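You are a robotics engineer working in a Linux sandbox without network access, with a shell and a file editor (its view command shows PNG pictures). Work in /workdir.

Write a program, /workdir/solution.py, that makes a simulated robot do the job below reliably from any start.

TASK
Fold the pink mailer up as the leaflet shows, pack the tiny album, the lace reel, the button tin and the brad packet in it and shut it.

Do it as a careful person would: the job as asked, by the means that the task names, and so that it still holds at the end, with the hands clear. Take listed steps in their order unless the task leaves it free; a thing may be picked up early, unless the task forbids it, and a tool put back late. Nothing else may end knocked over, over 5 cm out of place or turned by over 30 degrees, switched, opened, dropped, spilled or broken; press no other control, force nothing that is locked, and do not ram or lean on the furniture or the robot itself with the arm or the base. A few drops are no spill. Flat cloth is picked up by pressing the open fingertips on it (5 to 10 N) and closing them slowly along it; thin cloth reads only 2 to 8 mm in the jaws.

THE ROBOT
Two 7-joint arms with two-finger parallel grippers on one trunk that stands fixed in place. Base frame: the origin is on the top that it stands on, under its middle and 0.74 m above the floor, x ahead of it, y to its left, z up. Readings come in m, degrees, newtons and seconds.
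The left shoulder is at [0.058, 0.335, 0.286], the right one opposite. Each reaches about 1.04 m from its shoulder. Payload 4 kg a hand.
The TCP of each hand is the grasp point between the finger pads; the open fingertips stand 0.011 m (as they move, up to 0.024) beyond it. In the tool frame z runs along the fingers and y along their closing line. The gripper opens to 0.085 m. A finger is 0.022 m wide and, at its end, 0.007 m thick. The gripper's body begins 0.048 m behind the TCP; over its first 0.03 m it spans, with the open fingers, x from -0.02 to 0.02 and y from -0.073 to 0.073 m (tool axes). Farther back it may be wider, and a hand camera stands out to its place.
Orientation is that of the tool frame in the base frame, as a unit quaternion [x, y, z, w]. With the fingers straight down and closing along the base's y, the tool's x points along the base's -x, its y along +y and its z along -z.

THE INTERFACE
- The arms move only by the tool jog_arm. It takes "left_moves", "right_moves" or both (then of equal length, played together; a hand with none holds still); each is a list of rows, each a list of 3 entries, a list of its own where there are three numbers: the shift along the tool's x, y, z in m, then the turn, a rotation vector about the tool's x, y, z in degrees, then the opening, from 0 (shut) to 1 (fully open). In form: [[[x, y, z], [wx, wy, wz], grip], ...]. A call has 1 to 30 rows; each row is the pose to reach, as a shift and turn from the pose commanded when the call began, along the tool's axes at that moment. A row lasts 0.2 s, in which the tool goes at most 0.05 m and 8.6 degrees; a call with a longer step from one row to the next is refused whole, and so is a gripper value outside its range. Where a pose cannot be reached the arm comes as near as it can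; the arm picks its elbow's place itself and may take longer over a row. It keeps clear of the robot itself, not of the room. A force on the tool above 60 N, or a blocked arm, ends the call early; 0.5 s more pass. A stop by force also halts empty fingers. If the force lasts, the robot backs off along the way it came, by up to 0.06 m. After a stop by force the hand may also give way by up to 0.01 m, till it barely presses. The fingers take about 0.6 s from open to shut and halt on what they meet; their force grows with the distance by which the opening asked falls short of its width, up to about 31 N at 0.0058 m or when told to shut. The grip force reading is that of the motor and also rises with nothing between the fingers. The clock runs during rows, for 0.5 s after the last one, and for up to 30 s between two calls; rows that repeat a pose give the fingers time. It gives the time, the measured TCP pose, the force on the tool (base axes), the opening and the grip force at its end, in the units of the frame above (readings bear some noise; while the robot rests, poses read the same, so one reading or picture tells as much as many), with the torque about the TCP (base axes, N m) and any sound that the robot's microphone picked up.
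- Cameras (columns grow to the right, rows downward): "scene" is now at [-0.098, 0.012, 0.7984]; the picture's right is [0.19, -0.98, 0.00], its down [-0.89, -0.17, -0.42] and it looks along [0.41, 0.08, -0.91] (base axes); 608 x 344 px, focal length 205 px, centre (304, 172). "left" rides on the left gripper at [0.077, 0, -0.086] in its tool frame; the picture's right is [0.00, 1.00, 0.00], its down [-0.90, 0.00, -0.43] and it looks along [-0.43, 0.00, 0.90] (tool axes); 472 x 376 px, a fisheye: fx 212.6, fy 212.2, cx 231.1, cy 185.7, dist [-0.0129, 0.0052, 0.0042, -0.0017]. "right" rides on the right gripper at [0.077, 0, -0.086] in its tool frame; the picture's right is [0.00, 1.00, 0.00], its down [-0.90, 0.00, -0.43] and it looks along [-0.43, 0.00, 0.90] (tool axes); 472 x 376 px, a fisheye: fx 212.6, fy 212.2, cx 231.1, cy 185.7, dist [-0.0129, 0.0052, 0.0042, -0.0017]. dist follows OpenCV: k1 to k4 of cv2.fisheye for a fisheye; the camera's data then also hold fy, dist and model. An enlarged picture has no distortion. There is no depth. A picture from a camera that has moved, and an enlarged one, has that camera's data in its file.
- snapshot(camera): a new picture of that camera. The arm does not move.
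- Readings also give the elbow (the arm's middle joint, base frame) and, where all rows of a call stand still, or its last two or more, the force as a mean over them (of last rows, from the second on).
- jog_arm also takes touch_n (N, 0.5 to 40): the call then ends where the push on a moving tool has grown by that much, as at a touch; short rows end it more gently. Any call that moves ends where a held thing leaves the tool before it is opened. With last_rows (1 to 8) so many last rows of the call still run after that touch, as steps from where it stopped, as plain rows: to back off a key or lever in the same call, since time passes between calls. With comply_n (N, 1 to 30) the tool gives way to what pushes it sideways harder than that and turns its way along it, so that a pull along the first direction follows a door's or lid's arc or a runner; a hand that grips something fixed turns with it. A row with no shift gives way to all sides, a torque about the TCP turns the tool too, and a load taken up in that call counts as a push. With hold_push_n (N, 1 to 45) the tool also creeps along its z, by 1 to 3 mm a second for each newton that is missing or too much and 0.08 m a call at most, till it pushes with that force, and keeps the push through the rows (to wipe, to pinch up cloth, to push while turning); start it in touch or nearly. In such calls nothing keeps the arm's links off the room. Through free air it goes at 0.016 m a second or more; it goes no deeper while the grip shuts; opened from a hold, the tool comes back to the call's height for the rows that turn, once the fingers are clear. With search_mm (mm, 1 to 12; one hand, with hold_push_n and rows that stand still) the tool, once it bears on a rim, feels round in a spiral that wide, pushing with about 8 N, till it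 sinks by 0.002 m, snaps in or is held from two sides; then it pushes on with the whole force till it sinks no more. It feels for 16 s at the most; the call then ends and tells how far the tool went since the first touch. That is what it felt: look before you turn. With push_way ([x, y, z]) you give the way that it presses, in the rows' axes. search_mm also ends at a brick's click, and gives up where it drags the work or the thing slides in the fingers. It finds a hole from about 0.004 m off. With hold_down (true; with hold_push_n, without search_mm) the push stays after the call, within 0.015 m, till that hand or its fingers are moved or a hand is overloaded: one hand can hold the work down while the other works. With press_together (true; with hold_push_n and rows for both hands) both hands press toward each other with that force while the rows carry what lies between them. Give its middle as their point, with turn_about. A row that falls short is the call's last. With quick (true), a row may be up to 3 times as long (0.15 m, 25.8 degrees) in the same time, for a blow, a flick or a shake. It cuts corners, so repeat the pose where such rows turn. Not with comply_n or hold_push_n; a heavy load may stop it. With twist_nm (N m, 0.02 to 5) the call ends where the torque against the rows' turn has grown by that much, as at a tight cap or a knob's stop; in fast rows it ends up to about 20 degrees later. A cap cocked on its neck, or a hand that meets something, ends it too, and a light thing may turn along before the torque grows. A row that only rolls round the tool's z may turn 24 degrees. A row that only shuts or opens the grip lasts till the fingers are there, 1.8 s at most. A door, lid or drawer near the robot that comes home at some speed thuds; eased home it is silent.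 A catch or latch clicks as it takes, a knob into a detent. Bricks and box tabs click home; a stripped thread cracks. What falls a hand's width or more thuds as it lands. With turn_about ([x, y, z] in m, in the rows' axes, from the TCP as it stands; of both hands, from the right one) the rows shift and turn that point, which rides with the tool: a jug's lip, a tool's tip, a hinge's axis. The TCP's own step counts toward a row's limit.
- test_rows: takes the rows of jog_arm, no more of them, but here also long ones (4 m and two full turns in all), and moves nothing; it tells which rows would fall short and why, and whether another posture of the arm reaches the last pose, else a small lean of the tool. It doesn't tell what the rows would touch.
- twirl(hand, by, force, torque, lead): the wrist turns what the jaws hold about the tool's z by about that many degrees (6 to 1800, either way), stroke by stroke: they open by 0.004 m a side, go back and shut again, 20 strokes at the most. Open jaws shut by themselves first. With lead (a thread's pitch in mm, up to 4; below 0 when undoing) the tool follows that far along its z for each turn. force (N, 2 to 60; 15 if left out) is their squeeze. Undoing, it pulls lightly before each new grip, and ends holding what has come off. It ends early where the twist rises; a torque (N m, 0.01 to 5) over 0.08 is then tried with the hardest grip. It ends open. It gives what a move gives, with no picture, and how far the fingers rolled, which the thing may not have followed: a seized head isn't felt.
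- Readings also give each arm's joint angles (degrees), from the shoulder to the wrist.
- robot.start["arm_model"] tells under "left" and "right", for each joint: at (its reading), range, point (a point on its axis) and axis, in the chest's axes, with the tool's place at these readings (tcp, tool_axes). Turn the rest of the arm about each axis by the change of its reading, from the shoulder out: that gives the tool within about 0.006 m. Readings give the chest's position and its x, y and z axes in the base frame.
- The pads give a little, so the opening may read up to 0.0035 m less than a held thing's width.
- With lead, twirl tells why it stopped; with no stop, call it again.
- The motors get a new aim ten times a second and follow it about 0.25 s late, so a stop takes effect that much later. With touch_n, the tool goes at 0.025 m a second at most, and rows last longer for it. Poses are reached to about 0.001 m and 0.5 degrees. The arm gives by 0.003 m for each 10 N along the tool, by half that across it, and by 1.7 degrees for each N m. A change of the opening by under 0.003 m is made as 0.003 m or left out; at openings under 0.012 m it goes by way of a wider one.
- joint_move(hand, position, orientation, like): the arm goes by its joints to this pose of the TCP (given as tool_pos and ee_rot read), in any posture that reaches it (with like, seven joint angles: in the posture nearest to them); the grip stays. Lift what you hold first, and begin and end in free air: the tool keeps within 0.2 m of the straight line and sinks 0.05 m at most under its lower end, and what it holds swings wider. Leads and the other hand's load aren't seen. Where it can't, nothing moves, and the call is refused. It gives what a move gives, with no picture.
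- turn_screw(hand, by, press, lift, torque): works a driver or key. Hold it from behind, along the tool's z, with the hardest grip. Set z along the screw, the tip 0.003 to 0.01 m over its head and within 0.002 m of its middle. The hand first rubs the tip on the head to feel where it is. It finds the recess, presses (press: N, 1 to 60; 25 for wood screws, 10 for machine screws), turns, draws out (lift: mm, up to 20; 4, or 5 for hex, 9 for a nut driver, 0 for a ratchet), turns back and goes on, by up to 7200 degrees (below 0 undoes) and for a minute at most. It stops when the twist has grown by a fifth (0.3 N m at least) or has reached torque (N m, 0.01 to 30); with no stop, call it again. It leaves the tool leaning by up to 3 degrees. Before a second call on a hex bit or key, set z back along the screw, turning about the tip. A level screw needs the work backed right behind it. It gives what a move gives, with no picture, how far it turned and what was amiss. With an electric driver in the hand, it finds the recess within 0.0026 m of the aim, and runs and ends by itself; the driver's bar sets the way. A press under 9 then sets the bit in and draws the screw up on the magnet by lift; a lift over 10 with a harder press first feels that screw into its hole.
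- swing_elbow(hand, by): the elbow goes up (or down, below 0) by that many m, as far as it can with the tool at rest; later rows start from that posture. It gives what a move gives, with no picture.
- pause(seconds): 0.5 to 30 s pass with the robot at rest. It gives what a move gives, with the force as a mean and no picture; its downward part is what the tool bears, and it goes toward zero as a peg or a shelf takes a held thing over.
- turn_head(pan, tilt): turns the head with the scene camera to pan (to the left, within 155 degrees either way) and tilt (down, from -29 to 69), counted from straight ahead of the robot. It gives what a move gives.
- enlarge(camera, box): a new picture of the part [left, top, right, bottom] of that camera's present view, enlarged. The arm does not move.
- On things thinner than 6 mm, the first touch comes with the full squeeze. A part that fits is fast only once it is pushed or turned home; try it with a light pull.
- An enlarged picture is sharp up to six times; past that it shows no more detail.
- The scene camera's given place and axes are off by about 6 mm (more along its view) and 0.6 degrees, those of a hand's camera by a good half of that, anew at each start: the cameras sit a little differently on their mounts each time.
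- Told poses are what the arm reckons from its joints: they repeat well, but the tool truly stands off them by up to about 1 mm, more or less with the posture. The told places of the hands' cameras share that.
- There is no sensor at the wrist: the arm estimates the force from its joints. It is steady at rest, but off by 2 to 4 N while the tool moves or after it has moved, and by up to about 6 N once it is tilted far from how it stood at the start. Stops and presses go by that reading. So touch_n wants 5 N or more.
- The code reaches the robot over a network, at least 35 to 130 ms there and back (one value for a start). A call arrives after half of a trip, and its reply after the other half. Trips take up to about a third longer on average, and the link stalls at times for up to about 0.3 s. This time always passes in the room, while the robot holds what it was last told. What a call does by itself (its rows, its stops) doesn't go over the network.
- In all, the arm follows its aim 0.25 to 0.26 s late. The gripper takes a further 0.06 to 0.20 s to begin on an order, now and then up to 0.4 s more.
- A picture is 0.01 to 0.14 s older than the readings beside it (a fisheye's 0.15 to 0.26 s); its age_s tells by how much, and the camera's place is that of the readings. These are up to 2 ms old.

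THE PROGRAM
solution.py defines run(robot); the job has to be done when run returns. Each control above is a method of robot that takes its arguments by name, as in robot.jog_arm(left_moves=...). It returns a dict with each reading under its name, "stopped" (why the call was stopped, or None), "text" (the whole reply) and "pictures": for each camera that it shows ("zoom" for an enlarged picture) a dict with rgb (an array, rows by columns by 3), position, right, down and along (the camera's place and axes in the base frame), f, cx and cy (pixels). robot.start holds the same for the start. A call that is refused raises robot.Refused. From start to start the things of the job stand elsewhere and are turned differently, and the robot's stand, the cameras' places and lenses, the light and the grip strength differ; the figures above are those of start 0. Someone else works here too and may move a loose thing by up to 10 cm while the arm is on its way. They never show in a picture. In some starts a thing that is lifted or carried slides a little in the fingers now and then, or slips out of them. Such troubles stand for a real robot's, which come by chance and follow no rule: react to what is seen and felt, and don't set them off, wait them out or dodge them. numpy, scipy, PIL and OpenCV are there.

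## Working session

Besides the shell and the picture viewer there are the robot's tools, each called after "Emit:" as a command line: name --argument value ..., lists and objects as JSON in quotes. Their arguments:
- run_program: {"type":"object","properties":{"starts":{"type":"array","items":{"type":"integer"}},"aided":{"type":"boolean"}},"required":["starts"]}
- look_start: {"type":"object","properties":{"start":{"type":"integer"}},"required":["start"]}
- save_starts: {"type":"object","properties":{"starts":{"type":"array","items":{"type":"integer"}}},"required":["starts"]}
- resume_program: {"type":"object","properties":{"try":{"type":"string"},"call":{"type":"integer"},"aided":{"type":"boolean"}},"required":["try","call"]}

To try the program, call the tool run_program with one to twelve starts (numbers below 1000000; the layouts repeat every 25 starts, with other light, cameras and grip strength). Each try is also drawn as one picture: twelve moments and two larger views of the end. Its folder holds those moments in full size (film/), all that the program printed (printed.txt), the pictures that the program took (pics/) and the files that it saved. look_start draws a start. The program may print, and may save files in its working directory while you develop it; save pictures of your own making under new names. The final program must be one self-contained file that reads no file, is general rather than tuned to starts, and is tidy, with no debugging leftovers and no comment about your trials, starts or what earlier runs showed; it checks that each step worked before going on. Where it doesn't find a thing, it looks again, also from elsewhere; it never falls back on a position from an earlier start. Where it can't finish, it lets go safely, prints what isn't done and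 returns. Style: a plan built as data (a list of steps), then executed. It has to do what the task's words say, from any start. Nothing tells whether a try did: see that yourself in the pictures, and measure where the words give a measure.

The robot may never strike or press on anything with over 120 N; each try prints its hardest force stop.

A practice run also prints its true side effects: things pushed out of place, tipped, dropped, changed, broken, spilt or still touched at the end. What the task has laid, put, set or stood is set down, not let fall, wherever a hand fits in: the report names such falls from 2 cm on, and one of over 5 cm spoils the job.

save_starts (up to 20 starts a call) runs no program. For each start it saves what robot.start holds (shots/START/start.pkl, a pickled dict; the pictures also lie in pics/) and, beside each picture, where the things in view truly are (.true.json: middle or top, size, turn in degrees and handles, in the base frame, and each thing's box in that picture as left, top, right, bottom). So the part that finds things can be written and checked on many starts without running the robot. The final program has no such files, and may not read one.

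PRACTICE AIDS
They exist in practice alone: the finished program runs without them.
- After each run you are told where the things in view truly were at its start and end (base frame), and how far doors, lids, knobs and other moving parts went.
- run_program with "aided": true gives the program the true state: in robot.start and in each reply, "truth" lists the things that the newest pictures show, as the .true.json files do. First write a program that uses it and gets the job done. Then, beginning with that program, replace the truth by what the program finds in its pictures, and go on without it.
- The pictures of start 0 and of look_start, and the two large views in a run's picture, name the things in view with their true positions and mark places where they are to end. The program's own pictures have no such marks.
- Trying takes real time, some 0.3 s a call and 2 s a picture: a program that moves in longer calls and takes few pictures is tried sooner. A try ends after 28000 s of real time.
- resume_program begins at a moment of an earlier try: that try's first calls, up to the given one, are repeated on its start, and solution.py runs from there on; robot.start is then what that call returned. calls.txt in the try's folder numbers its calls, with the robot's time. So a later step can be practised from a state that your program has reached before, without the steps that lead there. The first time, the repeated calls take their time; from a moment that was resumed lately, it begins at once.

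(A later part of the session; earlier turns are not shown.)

Emit:
run_program --starts '[100,104,107,111,113,121]' --aided true

```text
start 100: the program ran to its end; ended at 856 s after 369 calls; force stops 0; side effects: none; picture: runs/088_start100/film.png
truly, at the start (base frame, m): pink mailer middle [0.312, -0.195, 0.002], turned 128.0 degrees; tiny album middle [0.343, 0.294, 0.014], turned -107.0 degrees; pink mailer inside top [0.309, -0.198, 0.003], turned 128.0 degrees; lace reel middle [0.314, 0.213, 0.014], turned -110.0 degrees; button tin middle [0.249, 0.327, 0.014], turned -118.0 degrees; brad packet middle [0.221, 0.25, 0.013], turned -114.0 degrees; pink mailer front wall middle [0.39, -0.135, 0.002], turned to 0.0 degrees (shut 90.0, open 0.0); pink mailer right front ear middle [0.307, -0.029, 0.002], turned to -0.0 degrees (shut 90.0, open 0.0); pink mailer left front ear middle [0.472, -0.242, 0.002], turned to -0.0 degrees (shut 90.0, open 0.0); pink mailer right outer wall middle [0.226, -0.084, 0.002], turned to 0.0 degrees (shut 90.0, open 0.0); pink mailer right wall top middle [0.204, -0.055, 0.002], turned to 0.0 degrees (shut 90.0, open 0.0); pink mailer left outer wall middle [0.399, -0.307, 0.002], turned to 0.0 degrees (shut 90.0, open 0.0); pink mailer right inner wall middle [0.182, -0.028, 0.002], turned to 0.0 degrees (shut 90.0, open 0.0); pink mailer left wall top middle [0.421, -0.335, 0.002], turned to 0.0 degrees (shut 90.0, open 0.0); pink mailer back wall middle [0.234, -0.256, 0.002], turned to -0.0 degrees (shut 90.0, open 0.0); wooden goods platter middle [0.282, 0.273, 0.005], turned -110.0 degrees
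truly, at the end (base frame, m): pink mailer inside top [0.426, 0.039, 0.003], turned -81.0 degrees; brad packet middle [0.445, 0.084, 0.012], turned 98.0 degrees; pink mailer left wall top middle [0.405, 0.142, 0.066], turned to 92.3 degrees (shut 90.0, open 0.0); wooden goods platter middle [0.28, 0.281, 0.005], turned -110.0 degrees
truly, parts that move: pink mailer front wall turns from 90 (shut) to 0 (open) degrees: 0 at the start, 0 to 160.7 on the way, 89.2 at the end; pink mailer right front ear turns from 90 (shut) to 0 (open) degrees: -0 at the start, -76.5 to 151.1 on the way, 89.6 at the end; pink mailer left front ear turns from 90 (shut) to 0 (open) degrees: -0 at the start, -76.5 to 152.3 on the way, 89.6 at the end; pink mailer right outer wall turns from 90 (shut) to 0 (open) degrees: 0 at the start, -0.1 to 90.4 on the way, 89.6 at the end; pink mailer right wall top turns from 90 (shut) to 0 (open) degrees: 0 at the start, -0.4 to 94.7 on the way, 92.8 at the end; pink mailer left outer wall turns from 90 (shut) to 0 (open) degrees: 0 at the start, -0.1 to 90.4 on the way, 89.6 at the end; pink mailer right inner wall turns from 90 (shut) to 0 (open) degrees: 0 at the start, 0 to 125.4 on the way, 86.5 at the end; pink mailer left wall top turns from 90 (shut) to 0 (open) degrees: 0 at the start, -0.1 to 94.6 on the way, 92.3 at the end
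calibrated: error [ 0.4 -0.6 -0.3] mount [-3.  -2.1 -3.4 -0.3 -0.1 -0.4]
#34 t=90 hfwu L9 w0 -> 50 moved [0, 0, 0] fw=52
#47 t=113 ffw L64 w0 -> 94 moved [0, 0, 0] fw=93 lfe=-42 rfe=-42
#54 t=134 DRAG ('right', -1, 0) n2 to [383, -200, -90] miss [0, -1, 0] lfe=-42 rfe=-42
#54 t=164 lbw L41 w0 -> 43 moved [1, 1, 0] bw=41 lfe=-42 rfe=-42
#74 t=208 fbw L59 w0 -> 93 moved [-1, 0, 1] lbe=-20 rfe=-42 rbe=-20
#86 t=254 flbei L42 w0 -> 87 moved [-1, -1, 0] bw=85 lbe=87 rfe=-42 rbe=-20
#104 t=272 flfei L41 w0 -> 86 moved [0, 1, 0] fw=88 bw=85 lfe=87 lbe=87 rfe=-42 rbe=-20
#109 t=293 DRAG ('right', -1, 0) n2 to [423, -240, -70] miss [0, -1, 0] bw=84 lfe=87 lbe=86 rfe=-42
#109 t=337 frbei R48 w0 -> 86 moved [2, -2, 0] bw=84 lfe=86 lbe=86 rbe=86
#131 t=353 frfei R23 w0 -> 88 moved [0, 0, 0] bw=84 lfe=86 lbe=86 rfe=86 rbe=86
#136 t=396 hliwu L86 w0 -> 22 moved [1, -1, 0] bw=84 lfe=86 rfe=86 rbe=86
#152 t=410 DRAG ('right', 1, 0) n2 to [423, -20, -100] miss [0, 1, 360] bw=84 lfe=86 lbe=86 rfe=86 rbe=86
   heard 177 click, click
#152 t=464 rlsi L27 w0 -> 87 moved [4, 0, -1] bw=88 liw=86 rfe=86 rbe=86
#182 t=510 hriwu R41 w0 -> 22 moved [1, 0, 0] bw=88 lwt=93 liw=86 riw=24
   heard 210 click, click
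#199 t=558 rrsi R26 w0 -> 88 moved [4, -2, 1] lwt=93 liw=86 riw=86
   stopped 231 jog_arm stopped in row 5 (left hand): the force on the tool changed by as much as was asked; the commanded pose now lies on the row's line, as far along as the tool got
#216 t=596 pack the tiny album True [0.6 1.4] 1
#238 t=628 pack the lace reel True [-0.4  0.2] -33
#259 t=660 pack the button tin True [-1.1 -1.1] -86
   stopped 294 jog_arm stopped in row 5 (left hand): the force on the tool changed by as much as was asked; the commanded pose now lies on the row's line, as far along as the tool got
#280 t=694 pack the brad packet True [0.9 0. ] -1
#300 t=718 bt R67 w1 -> 65 moved [0, -1, 0] lwt=93 liw=86 rw=-7
#311 t=748 flwi L39 w0 -> 93 moved [-1, 2, 1] lwt=93 lw=93 rwt=93 riw=86 rw=-7
#325 t=774 DRAG ('right', 1, 0) n2 to [423, 40, -80] miss [0, -2, -1] t=63 lwt=93 rwt=93 riw=86 rw=-7
#325 t=804 frwi R33 w0 -> 95 moved [0, -1, 0] lwt=93 liw=87 lw=93 rwt=93 rw=94
#348 t=850 sl L33 w0 -> 92 moved [0, 2, 0] rwt=93 riw=86 rw=94
The mailer is folded, packed and shut.

start 104: the program ran to its end; ended at 64 s after 28 calls; force stops 0; side effects: none; picture: runs/088_start104/film.png
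truly, at the start (base frame, m): pink mailer middle [0.289, -0.185, 0.002], turned 80.0 degrees; tiny album middle [0.342, 0.11, 0.014], turned 168.0 degrees; pink mailer inside top [0.285, -0.185, 0.003], turned 80.0 degrees; lace reel middle [0.26, 0.131, 0.014], turned 165.0 degrees; button tin middle [0.367, 0.206, 0.014], turned 157.0 degrees; brad packet middle [0.288, 0.227, 0.013], turned 161.0 degrees; wooden goods platter middle [0.316, 0.168, 0.005], turned 165.0 degrees; pink mailer right front ear middle [0.408, -0.069, 0.002], turned to -0.0 degrees (shut 90.0, open 0.0); pink mailer front wall middle [0.386, -0.202, 0.002], turned to 0.0 degrees (shut 90.0, open 0.0); pink mailer right outer wall middle [0.312, -0.046, 0.002], turned to 0.0 degrees (shut 90.0, open 0.0); pink mailer right wall top middle [0.318, -0.011, 0.002], turned to 0.0 degrees (shut 90.0, open 0.0); pink mailer right inner wall middle [0.324, 0.024, 0.002], turned to 0.0 degrees (shut 90.0, open 0.0); pink mailer left front ear middle [0.363, -0.335, 0.002], turned to -0.0 degrees (shut 90.0, open 0.0); pink mailer right back ear middle [0.215, -0.036, 0.002], turned to 0.0 degrees (shut 90.0, open 0.0); pink mailer back wall middle [0.191, -0.169, 0.002], turned to -0.0 degrees (shut 90.0, open 0.0); pink mailer left outer wall middle [0.265, -0.324, 0.002], turned to 0.0 degrees (shut 90.0, open 0.0)
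truly, at the end (base frame, m): pink mailer middle [0.289, -0.185, 0.002], turned 80.0 degrees; tiny album middle [0.342, 0.11, 0.014], turned 168.0 degrees; pink mailer inside top [0.285, -0.185, 0.003], turned 80.0 degrees; lace reel middle [0.26, 0.131, 0.014], turned 165.0 degrees; button tin middle [0.367, 0.206, 0.014], turned 157.0 degrees; brad packet middle [0.288, 0.227, 0.013], turned 161.0 degrees; pink mailer left front ear middle [0.363, -0.335, 0.002], turned to -0.0 degrees (shut 90.0, open 0.0); pink mailer left inner wall middle [0.253, -0.394, 0.002], turned to 0.0 degrees (shut 90.0, open 0.0); pink mailer left wall top middle [0.259, -0.36, 0.002], turned to 0.0 degrees (shut 90.0, open 0.0); pink mailer left outer wall middle [0.265, -0.324, 0.002], turned to 0.0 degrees (shut 90.0, open 0.0); pink mailer front wall middle [0.386, -0.202, 0.002], turned to 0.0 degrees (shut 90.0, open 0.0)
truly, parts that move: pink mailer right front ear turns from 90 (shut) to 0 (open) degrees: -0 at the start, -0 to -0 on the way, -0 at the end; pink mailer front wall turns from 90 (shut) to 0 (open) degrees: 0 at the start, 0 to 0 on the way, 0 at the end; pink mailer right outer wall turns from 90 (shut) to 0 (open) degrees: 0 at the start, 0 to 0 on the way, 0 at the end; pink mailer right wall top turns from 90 (shut) to 0 (open) degrees: 0 at the start, 0 to 0 on the way, 0 at the end; pink mailer right inner wall turns from 90 (shut) to 0 (open) degrees: 0 at the start, 0 to 0 on the way, 0 at the end; pink mailer left front ear turns from 90 (shut) to 0 (open) degrees: -0 at the start, -0 to -0 on the way, -0 at the end; pink mailer right back ear turns from 90 (shut) to 0 (open) degrees: 0 at the start, 0 to 0 on the way, 0 at the end; pink mailer back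 wall turns from 90 (shut) to 0 (open) degrees: -0 at the start, -0 to -0 on the way, -0 at the end
calibrated: error [  55.9 -774.1 -143.3] mount [ 3.1 -5.2  2.4  0.8  0.2 -0. ]
Stopped: the table's edge was not found.
Not done: hook the front wall up; fold the front wall; lift the back wall; fold the back wall; fold the left back ear in; fold the left front ear in; fold the right back ear in; fold the right front ear in; hook the left inner wall up; roll the left side in; hook the right inner wall up; roll the right side in; pack the tiny album; pack the lace reel; pack the button tin; pack the brad packet; bend the tuck; fold the left wing in; fold the right wing in; shut the lid

start 107: the program ran to its end; ended at 843 s after 385 calls; force stops 0; side effects: none; picture: runs/088_start107/film.png
truly, at the start (base frame, m): pink mailer middle [0.244, -0.297, 0.002], turned 88.0 degrees; tiny album middle [0.138, 0.115, 0.014], turned 89.0 degrees; pink mailer inside top [0.24, -0.297, 0.003], turned 88.0 degrees; lace reel middle [0.144, 0.2, 0.014], turned 86.0 degrees; button tin middle [0.238, 0.108, 0.014], turned 78.0 degrees; brad packet middle [0.244, 0.19, 0.013], turned 82.0 degrees; pink mailer front wall middle [0.343, -0.301, 0.002], turned to 0.0 degrees (shut 90.0, open 0.0); pink mailer left front ear middle [0.337, -0.436, 0.002], turned to -0.0 degrees (shut 90.0, open 0.0); pink mailer right front ear middle [0.346, -0.166, 0.002], turned to -0.0 degrees (shut 90.0, open 0.0); pink mailer right inner wall middle [0.252, -0.085, 0.002], turned to 0.0 degrees (shut 90.0, open 0.0); pink mailer left outer wall middle [0.239, -0.438, 0.002], turned to 0.0 degrees (shut 90.0, open 0.0); pink mailer right wall top middle [0.25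, -0.121, 0.002], turned to 0.0 degrees (shut 90.0, open 0.0); wooden goods platter middle [0.191, 0.151, 0.005], turned 86.0 degrees; pink mailer right outer wall middle [0.249, -0.157, 0.002], turned to 0.0 degrees (shut 90.0, open 0.0); pink mailer left wall top middle [0.237, -0.474, 0.002], turned to 0.0 degrees (shut 90.0, open 0.0); pink mailer left inner wall middle [0.236, -0.509, 0.002], turned to 0.0 degrees (shut 90.0, open 0.0)
truly, at the end (base frame, m): pink mailer middle [0.37, -0.225, 0.002], turned -120.0 degrees; brad packet middle [0.417, -0.201, 0.012], turned -120.0 degrees; pink mailer right wall top middle [0.317, -0.315, 0.066], turned to 91.9 degrees (shut 90.0, open 0.0); pink mailer right lid wing middle [0.322, -0.306, 0.04], turned to 94.8 degrees (shut 90.0, open 0.0); pink mailer lid middle [0.37, -0.225, 0.064], turned to 90.8 degrees (shut 90.0, open 0.0); pink mailer right outer wall middle [0.315, -0.318, 0.034], turned to 89.6 degrees (shut 90.0, open 0.0); pink mailer right inner wall middle [0.319, -0.312, 0.034], turned to 87.5 degrees (shut 90.0, open 0.0); pink mailer back wall middle [0.427, -0.258, 0.034], turned to 91.2 degrees (shut 90.0, open 0.0); pink mailer left wall top middle [0.423, -0.134, 0.066], turned to 92.5 degrees (shut 90.0, open 0.0); pink mailer tuck flap middle [0.315, -0.192, 0.033], turned to 88.8 degrees (shut 90.0, open 0.0); pink mailer front wall middle [0.312, -0.191, 0.034], turned to 89.0 degrees (shut 90.0, open 0.0); pink mailer left back ear middle [0.454, -0.152, 0.032], turned to 89.6 degrees (shut 90.0, open 0.0); pink mailer left lid wing middle [0.418, -0.142, 0.04], turned to 92.7 degrees (shut 90.0, open 0.0)
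truly, parts that move: pink mailer front wall turns from 90 (shut) to 0 (open) degrees: 0 at the start, 0 to 160.6 on the way, 89 at the end; pink mailer left front ear turns from 90 (shut) to 0 (open) degrees: -0 at the start, -76.2 to -0 on the way, -68.3 at the end; pink mailer right front ear turns from 90 (shut) to 0 (open) degrees: -0 at the start, -76.2 to 152.6 on the way, 89.6 at the end; pink mailer right inner wall turns from 90 (shut) to 0 (open) degrees: 0 at the start, 0 to 128.2 on the way, 87.5 at the end; pink mailer left outer wall turns from 90 (shut) to 0 (open) degrees: 0 at the start, -0.1 to 90.4 on the way, 89.6 at the end; pink mailer right wall top turns from 90 (shut) to 0 (open) degrees: 0 at the start, -0.4 to 94.3 on the way, 91.9 at the end; pink mailer right outer wall turns from 90 (shut) to 0 (open) degrees: 0 at the start, -0.1 to 90.5 on the way, 89.6 at the end; pink mailer left wall top turns from 90 (shut) to 0 (open) degrees: 0 at the start, 0 to 94.3 on the way, 92.5 at the end
calibrated: error [-0.2  0.4 -0.2] mount [-6.8 -9.8 -1.  -0.4  0.2  0.9]
#34 t=93 hfwu R9 w2 -> 51 moved [-1, -3, 0] fw=54
   track 55 error [-0.3  0.4 -0.2] lfe 124/-42
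#48 t=110 ffw R58 w3 -> 93 moved [-1, -1, 0] fw=93 lfe=-42 rfe=-42
#55 t=136 DRAG ('right', 1, 22) n2 to [330, -441, -90] miss [-2, 0, 360] lfe=-42 rfe=-42
   track 76 error [0.  1.  0.1] lfe 124/-42
#55 t=166 lbw L47 w0 -> 43 moved [2, 1, 0] bw=40 lfe=-42 rfe=-42
#76 t=214 fbw L67 w0 -> 89 moved [-3, -2, 1] lbe=-12 rfe=-42 rbe=-12
#90 t=252 flbei L48 w0 -> 84 moved [-1, 1, 0] bw=82 lbe=84 rfe=-42 rbe=-12
   track 119 error [-0.3 -0.   0.2] lfe 124/-42
#106 t=290 frbei R50 w0 -> 84 moved [3, -5, 0] bw=82 lfe=-42 lbe=84 rbe=84
   track 126 error [-1.  -0.2 -0.2] lfe 124/-42
#119 t=310 frfei R18 w0 -> 87 moved [-1, -1, 0] bw=82 lfe=-42 lbe=84
#126 t=345 hliwu L59 w0 -> 19 moved [0, 0, 0] bw=82 liw=22 rfe=87 rbe=84
#141 t=360 DRAG ('right', 1, 22) n2 to [370, -401, -100] miss [-1, 0, 360] bw=81 lfe=-42 rfe=87 rbe=84
   heard 166 click, click
#141 t=407 rlsi L39 w0 -> 90 moved [1, -1, 0] fw=85 bw=88 liw=86 rfe=87 rbe=84
   track 189 error [-0.9  0.7 -0. ] lfe 108/-63
#172 t=445 hriwu R94 w0 -> 22 moved [3, -5, 0] fw=85 bw=88 lfe=-63 lwt=93 liw=86
#189 t=470 DRAG ('right', 1, 0) n3 to [371, -41, -40] miss [0, 0, 0] bw=88 lfe=-69 lwt=93 liw=86 rfe=86 rbe=84
   heard 218 click, click
   track 223 error [ 0.3  2.  -0.4] lfe 108/-69
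#189 t=535 rrsi R22 w0 -> 86 moved [3, 0, 1] lfe=-69 lwt=93 liw=86 riw=86
#223 t=572 pack the tiny album True [ 0.8 -0.7] -1
#245 t=604 pack the lace reel True [ 0.2 -2. ] 84
#266 t=630 pack the button tin True [ 0.3 -0.6] 77
#287 t=666 pack the brad packet True [ 1.4 -1.3] 0
#309 t=680 DRAG ('left', 1, 0) n2 to [370, -241, -80] miss [-1, 0, -1] lwt=93 rwt=93 riw=87
#309 t=716 bt L28 w0 -> 66 moved [2, 1, 0] lw=-7 rwt=93 riw=86
#331 t=737 flwi L28 w0 -> 93 moved [0, 0, 0] lwt=93 liw=87 lw=93 rwt=93 riw=86
   track 352 error [0.4 0.3 0.2] lfe 108/-71
#338 t=768 frwi R38 w0 -> 95 moved [-2, -3, -1] lfe=-71 lwt=93 liw=87 lw=93 rwt=92 rw=95
#352 t=796 DRAG ('left', 1, 0) n2 to [370, -221, -120] miss [1, 1, 359] t=63 lwt=93 rwt=92 riw=87 rw=95
   track 382 error [ 1.5  2.9 -0.1] lfe 108/-71
#352 t=835 sl R33 w1 -> 92 moved [0, -3, 0] lfe=-71 lwt=92 liw=87 lw=93
The mailer is folded, packed and shut.

start 111: the program ran to its end; ended at 955 s after 416 calls; force stops 0; side effects: none; picture: runs/088_start111/film.png
truly, at the start (base frame, m): pink mailer middle [0.169, -0.081, 0.002], turned 37.0 degrees; tiny album middle [0.451, 0.37, 0.014], turned -101.0 degrees; pink mailer inside top [0.167, -0.078, 0.003], turned 37.0 degrees; lace reel middle [0.431, 0.287, 0.014], turned -104.0 degrees; button tin middle [0.354, 0.393, 0.014], turned -112.0 degrees; brad packet middle [0.334, 0.314, 0.013], turned -108.0 degrees; pink mailer right inner wall middle [0.339, 0.046, 0.002], turned to 0.0 degrees (shut 90.0, open 0.0); pink mailer right wall top middle [0.311, 0.025, 0.002], turned to 0.0 degrees (shut 90.0, open 0.0); wooden goods platter middle [0.393, 0.343, 0.005], turned -104.0 degrees; pink mailer right outer wall middle [0.282, 0.003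, 0.002], turned to 0.0 degrees (shut 90.0, open 0.0); pink mailer right back ear middle [0.218, 0.078, 0.002], turned to 0.0 degrees (shut 90.0, open 0.0); pink mailer right front ear middle [0.336, -0.079, 0.002], turned to -0.0 degrees (shut 90.0, open 0.0); album binding leaflet middle [0.489, 0.996, 0.233], turned 45.0 degrees; pink mailer right lid wing middle [0.148, 0.15, 0.002], turned to 0.0 degrees (shut 90.0, open 0.0); pink mailer back wall middle [0.11, -0.002, 0.002], turned to -0.0 degrees (shut 90.0, open 0.0); pink mailer front wall middle [0.228, -0.16, 0.002], turned to 0.0 degrees (shut 90.0, open 0.0)
truly, at the end (base frame, m): pink mailer middle [0.434, 0.109, 0.002], turned -94.0 degrees; tiny album middle [0.461, 0.08, 0.013], turned 176.0 degrees; pink mailer inside top [0.438, 0.108, 0.003], turned -94.0 degrees; lace reel middle [0.412, 0.146, 0.013], turned -126.0 degrees; button tin middle [0.406, 0.075, 0.013], turned 125.0 degrees; brad packet middle [0.467, 0.149, 0.012], turned 86.0 degrees; pink mailer left wall top middle [0.441, 0.213, 0.066], turned to 91.7 degrees (shut 90.0, open 0.0); wooden goods platter middle [0.393, 0.344, 0.005], turned -104.0 degrees; pink mailer left outer wall middle [0.441, 0.217, 0.034], turned to 89.6 degrees (shut 90.0, open 0.0); pink mailer left lid wing middle [0.44, 0.203, 0.04], turned to 95.1 degrees (shut 90.0, open 0.0); pink mailer left inner wall middle [0.441, 0.21, 0.034], turned to 87.6 degrees (shut 90.0, open 0.0)
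truly, parts that move: pink mailer right inner wall turns from 90 (shut) to 0 (open) degrees: 0 at the start, 0 to 126.2 on the way, 86.3 at the end; pink mailer right wall top turns from 90 (shut) to 0 (open) degrees: 0 at the start, -1.2 to 94.5 on the way, 93.1 at the end; pink mailer right outer wall turns from 90 (shut) to 0 (open) degrees: 0 at the start, 0 to 90.5 on the way, 89.6 at the end; pink mailer right back ear turns from 90 (shut) to 0 (open) degrees: 0 at the start, -44.3 to 150 on the way, 89.6 at the end; pink mailer right front ear turns from 90 (shut) to 0 (open) degrees: -0 at the start, -76.8 to 152.2 on the way, 89.6 at the end; pink mailer right lid wing turns from 90 (shut) to 0 (open) degrees: 0 at the start, -21.1 to 161.5 on the way, 93 at the end; pink mailer back wall turns from 90 (shut) to 0 (open) degrees: -0 at the start, -0 to 151.9 on the way, 91.1 at the end; pink mailer front wall turns from 90 (shut) to 0 (open) degrees: 0 at the start, 0 to 160.8 on the way, 89.2 at the end
to [319, -36, -105] miss [-1, -1, 360] lfe=-42 rfe=-42
#62 t=176 lbw R75 w1 -> 43 moved [2, -1, 0] bw=41 lfe=-42 rfe=-42
#82 t=220 fbw R23 w1 -> 94 moved [-3, 0, -1] lfe=-42 lbe=-23 rbe=-23
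#94 t=255 flbei L26 w0 -> 86 moved [-1, 1, 0] bw=86 lbe=86 rfe=-42 rbe=-23
#107 t=278 DRAG ('right', -1, 0) n5 to [404, 49, -135] miss [-1, 1, 0] bw=85 lfe=-42 lbe=86 rfe=-42
   track 127 error [-0.5  0.5  0.2] rfe 25/-42
#107 t=306 flfei L43 w0 -> 88 moved [1, 0, 0] fw=88 bw=85 lfe=87 lbe=86 rfe=-42 rbe=-23
#127 t=328 DRAG ('right', -1, 0) n3 to [503, 120, -125] miss [0, 1, 0] bw=84 lfe=87 lbe=86 rfe=-42
#127 t=370 frbei R25 w0 -> 86 moved [1, 0, 0] bw=86 lfe=87 lbe=86 rbe=86
#152 t=391 frfei R42 w0 -> 88 moved [0, 0, 0] fw=88 bw=86 lfe=87 lbe=86 rfe=88
#158 t=431 hliwu L86 w0 -> 19 moved [0, 1, 0] fw=88 bw=86 liw=20 rfe=88 rbe=86
#173 t=452 DRAG ('right', -1, 0) n2 to [389, 6, -135] miss [0, 0, 0] bw=80 lfe=87 lbe=86 rfe=88 rbe=86
   heard 198 click, click
#173 t=506 rlsi L30 w0 -> 87 moved [3, -1, -2] bw=88 liw=86 rfe=88 rbe=86
#203 t=558 hriwu L5 w0 -> 12 moved [2, 2, 0] bw=88 lwt=93 liw=86 rfe=88
   stopped 224 joint_move stopped (right hand): the arm was blocked; the commanded pose is now the measured one
#222 t=563 hriwu L6 w0 -> 12 moved [0, 0, 0] bw=88 lwt=93 liw=86 rfe=88
hook the right inner wall up: the left hand did not get there
#224 t=583 hriwu L6 w0 -> 14 moved [8, 8, 0] bw=88 lwt=93 liw=87 rfe=87
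#235 t=600 DRAG ('right', -1, 0) n2 to [432, 105, -95] miss [0, 0, 0] bw=88 lwt=93 liw=87
   heard 265 click, click
#235 t=670 rrsi R39 w0 -> 86 moved [5, 3, 0] lwt=92 liw=87 riw=86
   stopped 287 jog_arm stopped in row 5 (left hand): the force on the tool changed by as much as was asked; the commanded pose now lies on the row's line, as far along as the tool got
#271 t=708 pack the tiny album True [ 0.3 -2.1] 0
#293 t=732 pack the lace reel True [-0.6  0.5] -32
   stopped 326 jog_arm stopped in row 5 (left hand): the force on the tool changed by as much as was asked; the commanded pose now lies on the row's line, as far along as the tool got
#313 t=760 pack the button tin True [-0.9 -0.6] 39
#332 t=795 pack the brad packet True [-0.1  0.1] 0
#351 t=821 bt R64 w1 -> 66 moved [1, 0, 0] lwt=92 liw=87 rw=-7
#362 t=864 flwi L29 w0 -> 95 moved [-2, 3, 2] lwt=92 lw=95 rwt=93 riw=86 rw=-7
#379 t=898 frwi R27 w0 -> 92 moved [0, -2, -1] lwt=92 liw=87 lw=95 rwt=93 rw=93
#393 t=945 sl L36 w0 -> 92 moved [0, 1, 0] rwt=93 riw=86 rw=93
The mailer is folded, packed and shut.

start 113: the program ran to its end; ended at 852 s after 376 calls; force stops 0; side effects: none; picture: runs/088_start113/film.png
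truly, at the start (base frame, m): pink mailer middle [0.298, -0.162, 0.002], turned 100.0 degrees; tiny album middle [0.271, 0.174, 0.014], turned 132.0 degrees; pink mailer inside top [0.294, -0.163, 0.003], turned 100.0 degrees; lace reel middle [0.218, 0.24, 0.014], turned 129.0 degrees; button tin middle [0.349, 0.236, 0.014], turned 121.0 degrees; brad packet middle [0.298, 0.3, 0.013], turned 125.0 degrees; wooden goods platter middle [0.285, 0.236, 0.005], turned 129.0 degrees; pink mailer right front ear middle [0.37, -0.012, 0.002], turned to -0.0 degrees (shut 90.0, open 0.0); pink mailer front wall middle [0.395, -0.144, 0.002], turned to 0.0 degrees (shut 90.0, open 0.0); pink mailer right outer wall middle [0.273, -0.024, 0.002], turned to 0.0 degrees (shut 90.0, open 0.0); pink mailer right wall top middle [0.266, 0.012, 0.002], turned to 0.0 degrees (shut 90.0, open 0.0); pink mailer right inner wall middle [0.26, 0.046, 0.002], turned to 0.0 degrees (shut 90.0, open 0.0); pink mailer right back ear middle [0.178, -0.047, 0.002], turned to 0.0 degrees (shut 90.0, open 0.0); pink mailer back wall middle [0.201, -0.18, 0.002], turned to -0.0 degrees (shut 90.0, open 0.0); pink mailer left front ear middle [0.419, -0.277, 0.002], turned to -0.0 degrees (shut 90.0, open 0.0); pink mailer left outer wall middle [0.324, -0.301, 0.002], turned to 0.0 degrees (shut 90.0, open 0.0)
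truly, at the end (base frame, m): pink mailer middle [0.419, 0.018, 0.002], turned -81.0 degrees; tiny album middle [0.453, -0.005, 0.013], turned -171.0 degrees; pink mailer inside top [0.423, 0.019, 0.003], turned -81.0 degrees; lace reel middle [0.391, 0.051, 0.013], turned 123.0 degrees; button tin middle [0.401, -0.02, 0.013], turned 87.0 degrees; brad packet middle [0.441, 0.065, 0.012], turned 98.0 degrees; pink mailer left wall top middle [0.403, 0.122, 0.066], turned to 91.9 degrees (shut 90.0, open 0.0); wooden goods platter middle [0.29, 0.239, 0.005], turned 130.0 degrees
truly, parts that move: pink mailer right front ear turns from 90 (shut) to 0 (open) degrees: -0 at the start, -71.3 to 151 on the way, 89.6 at the end; pink mailer front wall turns from 90 (shut) to 0 (open) degrees: 0 at the start, 0 to 159 on the way, 89.2 at the end; pink mailer right outer wall turns from 90 (shut) to 0 (open) degrees: 0 at the start, -0.1 to 90.5 on the way, 89.6 at the end; pink mailer right wall top turns from 90 (shut) to 0 (open) degrees: 0 at the start, -0.6 to 94.8 on the way, 93.2 at the end; pink mailer right inner wall turns from 90 (shut) to 0 (open) degrees: 0 at the start, 0 to 128 on the way, 86.2 at the end; pink mailer right back ear turns from 90 (shut) to 0 (open) degrees: 0 at the start, -34.7 to 148.6 on the way, 89.6 at the end; pink mailer back wall turns from 90 (shut) to 0 (open) degrees: -0 at the start, -0 to 149.6 on the way, 91.1 at the end; pink mailer left front ear turns from 90 (shut) to 0 (open) degrees: -0 at the start, -71.3 to 151.2 on the way, 89.6 at the end
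calibrated: error [-0.6 -0.8  0.4] mount [-9.4 -5.8 -3.2 -0.8  0.6 -0.4]
#34 t=98 hfwu L26 w2 -> 52 moved [0, 0, 0] fw=54
#47 t=115 ffw L35 w9 -> 92 moved [0, 0, 0] fw=92 lfe=-38 rfe=-38
#54 t=140 DRAG ('right', -1, 0) n2 to [381, -160, -90] miss [-1, 0, 0] lfe=-38 rfe=-38
#54 t=170 lbw L45 w0 -> 43 moved [1, 1, 0] bw=41 lfe=-38 rfe=-38
#74 t=214 fbw L52 w0 -> 91 moved [0, -1, 0] lbe=-17 rfe=-38 rbe=-17
#86 t=258 flbei L44 w0 -> 88 moved [-1, 0, 0] bw=84 lbe=86 rfe=-38 rbe=-17
#104 t=275 flfei L43 w0 -> 85 moved [0, 1, 0] fw=88 bw=84 lfe=86 lbe=86 rfe=-38 rbe=-17
#109 t=293 DRAG ('right', 1, 0) n2 to [421, -380, -90] miss [-2, -1, 360] bw=80 lfe=86 lbe=86 rfe=-38
#109 t=330 frbei R53 w0 -> 85 moved [3, -4, 0] bw=83 lfe=86 lbe=86 rbe=85
#131 t=346 frfei R23 w0 -> 87 moved [0, 0, 0] fw=88 bw=83 lfe=86 lbe=86 rfe=86 rbe=85
#136 t=378 hliwu L84 w0 -> 21 moved [0, 0, 0] fw=88 bw=83 liw=23 rfe=86 rbe=84
   heard 162 click, click
#150 t=421 rlsi L37 w0 -> 90 moved [2, 0, 0] fw=88 bw=88 liw=86 rfe=86 rbe=84
#168 t=454 hriwu R111 w0 -> 24 moved [2, -3, 0] fw=88 bw=88 lwt=93 liw=86 riw=20
#183 t=488 DRAG ('right', -1, 0) n2 to [421, -20, -100] miss [-1, 1, 0] bw=88 lwt=93 liw=86
   heard 214 click, click
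#183 t=549 rrsi R25 w0 -> 87 moved [7, 1, 0] lwt=93 liw=87 riw=86
   stopped 238 jog_arm stopped in row 5 (right hand): the force on the tool changed by as much as was asked; the commanded pose now lies on the row's line, as far along as the tool go
#220 t=586 pack the tiny album True [ 0.  -0.9] 0
   stopped 259 jog_arm stopped in row 5 (right hand): the force on the tool changed by as much as was asked; the commanded pose now lies on the row's line, as far along as the tool go
#245 t=619 pack the lace reel True [-0.1  2. ] 25
#266 t=652 pack the button tin True [0.  1.1] -12
#286 t=688 pack the brad packet True [ 0.4 -1.4] 0
#306 t=714 bt R67 w1 -> 65 moved [1, -1, 0] lwt=93 liw=87 rw=-7
#317 t=744 flwi L34 w0 -> 94 moved [-1, 2, 0] lwt=92 lw=93 rwt=94 riw=86 rw=-7
#331 t=769 DRAG ('right', 1, 0) n2 to [421, 20, -80] miss [0, 0, 0] t=63 lwt=92 rwt=94 riw=86 rw=-7
#331 t=800 frwi R31 w0 -> 92 moved [-1, -2, -1] lwt=92 liw=87 lw=92 rwt=93 rw=93
#354 t=846 sl L31 w0 -> 92 moved [-1, 3, 1] rwt=93 riw=86 rw=93
The mailer is folded, packed and shut.

start 121: the program ran to its end; ended at 798 s after 345 calls; force stops 0; side effects: none; picture: runs/088_start121/film.png
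truly, at the start (base frame, m): pink mailer middle [0.358, -0.247, 0.002], turned 144.0 degrees; tiny album middle [0.344, 0.155, 0.014], turned 118.0 degrees; pink mailer inside top [0.355, -0.25, 0.003], turned 144.0 degrees; lace reel middle [0.308, 0.232, 0.014], turned 115.0 degrees; button tin middle [0.435, 0.197, 0.014], turned 107.0 degrees; brad packet middle [0.4, 0.271, 0.013], turned 111.0 degrees; pink mailer left front ear middle [0.524, -0.248, 0.002], turned to -0.0 degrees (shut 90.0, open 0.0); pink mailer front wall middle [0.416, -0.167, 0.002], turned to 0.0 degrees (shut 90.0, open 0.0); pink mailer left outer wall middle [0.471, -0.33, 0.002], turned to 0.0 degrees (shut 90.0, open 0.0); pink mailer left wall top middle [0.5, -0.352, 0.002], turned to 0.0 degrees (shut 90.0, open 0.0); pink mailer left inner wall middle [0.528, -0.373, 0.002], turned to 0.0 degrees (shut 90.0, open 0.0); wooden goods platter middle [0.372, 0.212, 0.005], turned 115.0 degrees; pink mailer left back ear middle [0.408, -0.405, 0.002], turned to 0.0 degrees (shut 90.0, open 0.0); pink mailer right front ear middle [0.307, -0.088, 0.002], turned to -0.0 degrees (shut 90.0, open 0.0); pink mailer back wall middle [0.299, -0.326, 0.002], turned to -0.0 degrees (shut 90.0, open 0.0); pink mailer right outer wall middle [0.244, -0.163, 0.002], turned to 0.0 degrees (shut 90.0, open 0.0)
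truly, at the end (base frame, m): pink mailer middle [0.469, -0.3, 0.002], turned -110.0 degrees; tiny album middle [0.481, -0.333, 0.013], turned -21.0 degrees; pink mailer inside top [0.473, -0.301, 0.003], turned -110.0 degrees; lace reel middle [0.457, -0.254, 0.013], turned 20.0 degrees; brad packet middle [0.514, -0.267, 0.012], turned 71.0 degrees; pink mailer right wall top middle [0.433, -0.399, 0.066], turned to 92.2 degrees (shut 90.0, open 0.0); pink mailer right lid wing middle [0.436, -0.39, 0.04], turned to 92.5 degrees (shut 90.0, open 0.0); pink mailer lid middle [0.47, -0.3, 0.064], turned to 90.9 degrees (shut 90.0, open 0.0); pink mailer right outer wall middle [0.431, -0.402, 0.034], turned to 89.6 degrees (shut 90.0, open 0.0); pink mailer right inner wall middle [0.434, -0.395, 0.034], turned to 87.1 degrees (shut 90.0, open 0.0); pink mailer right back ear middle [0.466, -0.411, 0.032], turned to 89.6 degrees (shut 90.0, open 0.0); pink mailer right front ear middle [0.398, -0.386, 0.033], turned to 89.6 degrees (shut 90.0, open 0.0); pink mailer back wall middle [0.531, -0.323, 0.034], turned to 91.1 degrees (shut 90.0, open 0.0); pink mailer front wall middle [0.407, -0.277, 0.034], turned to 89.3 degrees (shut 90.0, open 0.0); pink mailer tuck flap middle [0.409, -0.278, 0.033], turned to 88.7 degrees (shut 90.0, open 0.0); pink mailer left wall top middle [0.506, -0.201, 0.067], turned to 89.3 degrees (shut 90.0, open 0.0)
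truly, parts that move: pink mailer left front ear turns from 90 (shut) to 0 (open) degrees: -0 at the start, -75.7 to 151 on the way, 89.6 at the end; pink mailer front wall turns from 90 (shut) to 0 (open) degrees: 0 at the start, 0 to 160.4 on the way, 89.3 at the end; pink mailer left outer wall turns from 90 (shut) to 0 (open) degrees: 0 at the start, -0.1 to 90.4 on the way, 89.6 at the end; pink mailer left wall top turns from 90 (shut) to 0 (open) degrees: 0 at the start, -0.2 to 91.4 on the way, 89.3 at the end; pink mailer left inner wall turns from 90 (shut) to 0 (open) degrees: 0 at the start, 0 to 123.1 on the way, 90.1 at the end; pink mailer left back ear turns from 90 (shut) to 0 (open) degrees: 0 at the start, -27.8 to 149.7 on the way, 89.6 at the end; pink mailer right front ear turns from 90 (shut) to 0 (open) degrees: -0 at the start, -75.7 to 153.7 on the way, 89.6 at the end; pink mailer back wall turns from 90 (shut) to 0 (open) degrees: -0 at the start, -0 to 147.9 on the way, 91.1 at the end
calibrated: error [-0.5  0.8 -0.3] mount [-4.7  0.3  8.4 -0.6 -0.1  0.2]
#34 t=97 hfwu L26 w0 -> 48 moved [0, 0, 0] fw=50
#47 t=121 ffw L62 w0 -> 93 moved [0, 0, 0] fw=93 lfe=-41 rfe=-41
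#54 t=141 DRAG ('right', -1, 0) n2 to [430, -239, -90] miss [-1, 2, 0] lfe=-41 rfe=-41
#54 t=178 lbw L64 w0 -> 43 moved [1, 1, 0] bw=41 lfe=-41 rfe=-41
#74 t=222 fbw L60 w0 -> 90 moved [-1, 0, 1] lbe=-13 rfe=-41 rbe=-13
#86 t=265 flbei L48 w0 -> 86 moved [0, 0, 0] bw=83 lbe=85 rfe=-41 rbe=-13
#103 t=288 flfei L43 w0 -> 86 moved [0, 1, 0] fw=88 bw=83 lfe=86 lbe=85 rfe=-41 rbe=-13
#110 t=325 frbei R33 w0 -> 87 moved [1, -2, 0] fw=88 bw=83 lfe=86 lbe=85 rbe=86
#125 t=343 DRAG ('right', 1, 0) n2 to [470, -319, -80] miss [-1, 0, 0] bw=81 lfe=86 lbe=85 rfe=-41 rbe=86
#125 t=370 frfei R43 w0 -> 89 moved [3, -3, 0] fw=87 bw=81 lfe=86 lbe=85 rfe=88 rbe=86
#148 t=409 hliwu L110 w0 -> 19 moved [0, 0, 0] fw=87 bw=81 liw=21 rfe=88 rbe=86
   heard 176 click, click
#163 t=450 rlsi L39 w0 -> 91 moved [2, 0, 0] fw=88 bw=88 rfe=88 rbe=86
#180 t=488 hriwu R67 w0 -> 22 moved [3, -10, -2] fw=88 bw=88 riw=22
   heard 205 click, click
#196 t=526 rrsi R22 w0 -> 87 moved [5, -2, 1] riw=87
   good 217 tiny album right error [-3.1  5.1  0.2]
#210 t=563 pack the tiny album True [-1.4 -6.3] 0
#233 t=590 pack the lace reel True [-1.7 -0.5] -50
   stopped 267 jog_arm stopped in row 4 (right hand): the force on the tool changed by as much as was asked; the commanded pose now lies on the row's line, as far along as the tool go
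   good 273 button tin scene error [ 6.5 -4.9  0. ]
#253 t=625 pack the button tin True [ 0.3 -1.2] -76
#273 t=656 pack the brad packet True [0.3 2.3] 1
#292 t=685 bt L69 w0 -> 66 moved [1, 0, 0] lw=-6 rwt=93 riw=87
#303 t=710 flwi L68 w0 -> 92 moved [0, -1, 1] lw=92 rwt=93 riw=86
#309 t=731 DRAG ('right', 1, 0) n2 to [470, -299, -110] miss [0, 1, 360] t=62 rwt=93 riw=87
#309 t=765 frwi R23 w0 -> 92 moved [1, -3, -1] lw=92 rwt=93 rw=93
#332 t=792 sl R38 w1 -> 92 moved [0, 0, 1] lw=92
The mailer is folded, packed and shut.
```

```bash
cd /workdir && ls && wc -l src/* && cat src/h_zeyes.py
```

```text
dev
geo.py
montage.py
pics
rect.py
runs
sheet.py
shots
solution.py
src
start0
tops.py
  159 src/a_basics.py
  119 src/b_arm.py
   84 src/c_mailer.py
  315 src/d_vision.py
  108 src/e_goods.py
  299 src/f_strokes.py
  213 src/g_planner.py
  121 src/h_hands.py
  111 src/h_zeyes.py
  330 src/i_job.py
 1859 total
# ---------------------------------------------------------------- looking

def loose_panels(angles):
    """The panels that can still turn: a side that has latched is fixed, with its ears and the walls that they hang on."""
    fixed = [side for side in SIDES.values() if angles[side + " outer wall"] > 84 and angles[side + " wall top"] > 65]
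    fixed += ["front", "back"] * bool(fixed) + ["floor"]
    return [name for name in PANELS if "wing" in name or name.split()[0] not in fixed]


def guesses_for(angles, step):
    """The angles as a step should leave them, as it may leave them, and as they were."""
    return [{**angles, **outcome} for outcome in ([step.leaves, *step.mishaps, {}] if step else [{}])]


class Eyes:
    """Takes the pictures and keeps the cameras' mount errors."""

    def __init__(self, hands):
        self.hands, self.overview = hands, None
        self.mounts = {camera: np.zeros(6) for camera in ("scene",) + HANDS}

    def picture(self, data, camera):
        fixed = [TRUNK_BALLS[:7], *BASE_BALLS.values()]
        return Picture(data, self.mounts[camera], np.concatenate([self.hands.balls()] + fixed))

    def snap(self, camera):
        picture = self.picture(self.hands.call("snapshot", camera=camera)["pictures"][camera], camera)
        if camera == "scene":
            self.overview = picture
        return picture

    def zoom(self, points, margin):
        """An enlarged picture, from the head, of these points and so much round them."""
        view = self.overview
        size, pixels = vec(*view.pink.shape[::-1]), view.pixels(points, self.mounts["scene"])
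        low, high = pixels.min(0), pixels.max(0)
        half = size * min(np.max(((high - low) / 2 + margin * view.scale(points.mean(0))) / size), 0.5)
        middle = np.clip((low + high) / 2, half, size - half)
        box = [int(v) for v in np.r_[middle - half, middle + half]]
        return self.picture(self.hands.call("enlarge", camera="scene", box=box)["pictures"]["zoom"], "scene")

    def find_blank(self):
        return search_mailer(self.snap("scene"), FLAT)

    def calibrate(self, place, view_from):
        """Looks at the flat mailer from the head and with the hands' cameras, turned both ways; returns its place."""
        def poses_for(hand):
            line = (carry(place, vec(0, 20, 0)) - SHOULDER[hand]) * vec(1, 1, 0)
            ahead, across = unit(line), np.cross(UP, unit(line))
            spot = SHOULDER[hand] * vec(1, 1, 0) + ahead * np.clip(norm(line), 380, 500) + UP * 270
            return [tool(spot + across * side, across * way, FULL_GAP, ahead * -8) for side, way in ((100, 1), (-100, 1), (0, -1))]

        def look(cameras):
            rough = looks[-1][0] if looks else place
            pictures = {c: self.zoom(carry(rough, outline_cloud(FLAT)), 40) if c == "scene" else self.snap(c) for c in cameras}
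            looks.append((search_mailer(pictures["scene"], FLAT, rough), pictures))

        looks = []
        for hand in HANDS:
            for pose in poses_for(hand):
                if view_from(hand, pose):
                    look(("scene", hand))
            view_from(hand, None)
        look(("scene",))
        self.mounts, place = fit_mounts(looks, list(self.mounts))
        return place

    def hides(self, hand, place, angles, panels):
        """Whether an arm hides much of these panels, or of the floor, from the head."""
        balls, eye = self.hands.balls([hand]), self.overview.eye
        for name in panels + ["floor"]:
            rays = unit(carry(place, cloud(angles, [name])) - eye)
            if np.mean((norm(np.cross(rays[:, None], balls[:, :3] - eye)) < balls[:, 3] + 10).any(1)) > 0.15:
                return True
        return False

    def track(self, place, angles, step=None):
        """The mailer's place and angles, or None. It is looked for where it was, then near there, then anywhere."""
        guesses, watched = guesses_for(angles, step), list(step.least) if step else []
        loose = loose_panels(angles)
        for search, loose in ((None, loose), ("near", loose), ("near", list(PANELS)[1:]), ("anywhere", loose)):
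            if search:
                place = search_mailer(self.snap("scene"), guesses[0], place if search == "near" else None)
            picture = self.zoom(carry(place, np.concatenate([outline_cloud(guess) for guess in guesses])), 30)
            seen = fit_mailer(picture, place, guesses, loose, watched)
            outline = Outline(picture, *seen, 3)
            if outline.share() > 0.8 and outline.found.sum() > 40 and Planner.distance(place, seen[0]) < 30:
                return seen
        return None

    def check_good(self, name, spot, table, mailer, camera="scene"):
        """Where a good lies, if that is near this spot; else None."""
        good, middle = GOODS[name], spot.place * vec(1, 1, 0)
        picture = self.zoom(middle[None] + UP * good.height, 85) if camera == "scene" else self.snap(camera)
        if camera == "scene":
            round_it = picture.pixels(middle + toward(np.arange(0, 360, 10)) * (good.length / 2 + 16))
            packed = all(abs(uncarry(mailer[0], middle)[:2]) < (100, 62))
            spot = Spot(spot.place, CARD if packed else PLATTER * (np.mean(sample(picture.warm, round_it) > table.woody) > 0.3), packed)
        place = fit_good(picture, good, table, spot, mailer)
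        return None if place is None else Spot(place, spot.floor, spot.packed)

    def find_good(self, name, known, table, mailer):
        """Where a good lies, or None. It is looked for where it was, then all over the table."""
        spot = self.check_good(name, known[name], table, mailer) if name in known else None
        if spot is None:
            taken = [known[other].place for other in known if other != name]
            for place in spot_good(self.snap("scene"), GOODS[name], table, taken):
                spot = spot or self.check_good(name, Spot(place, PLATTER), table, mailer)
        return spot
```

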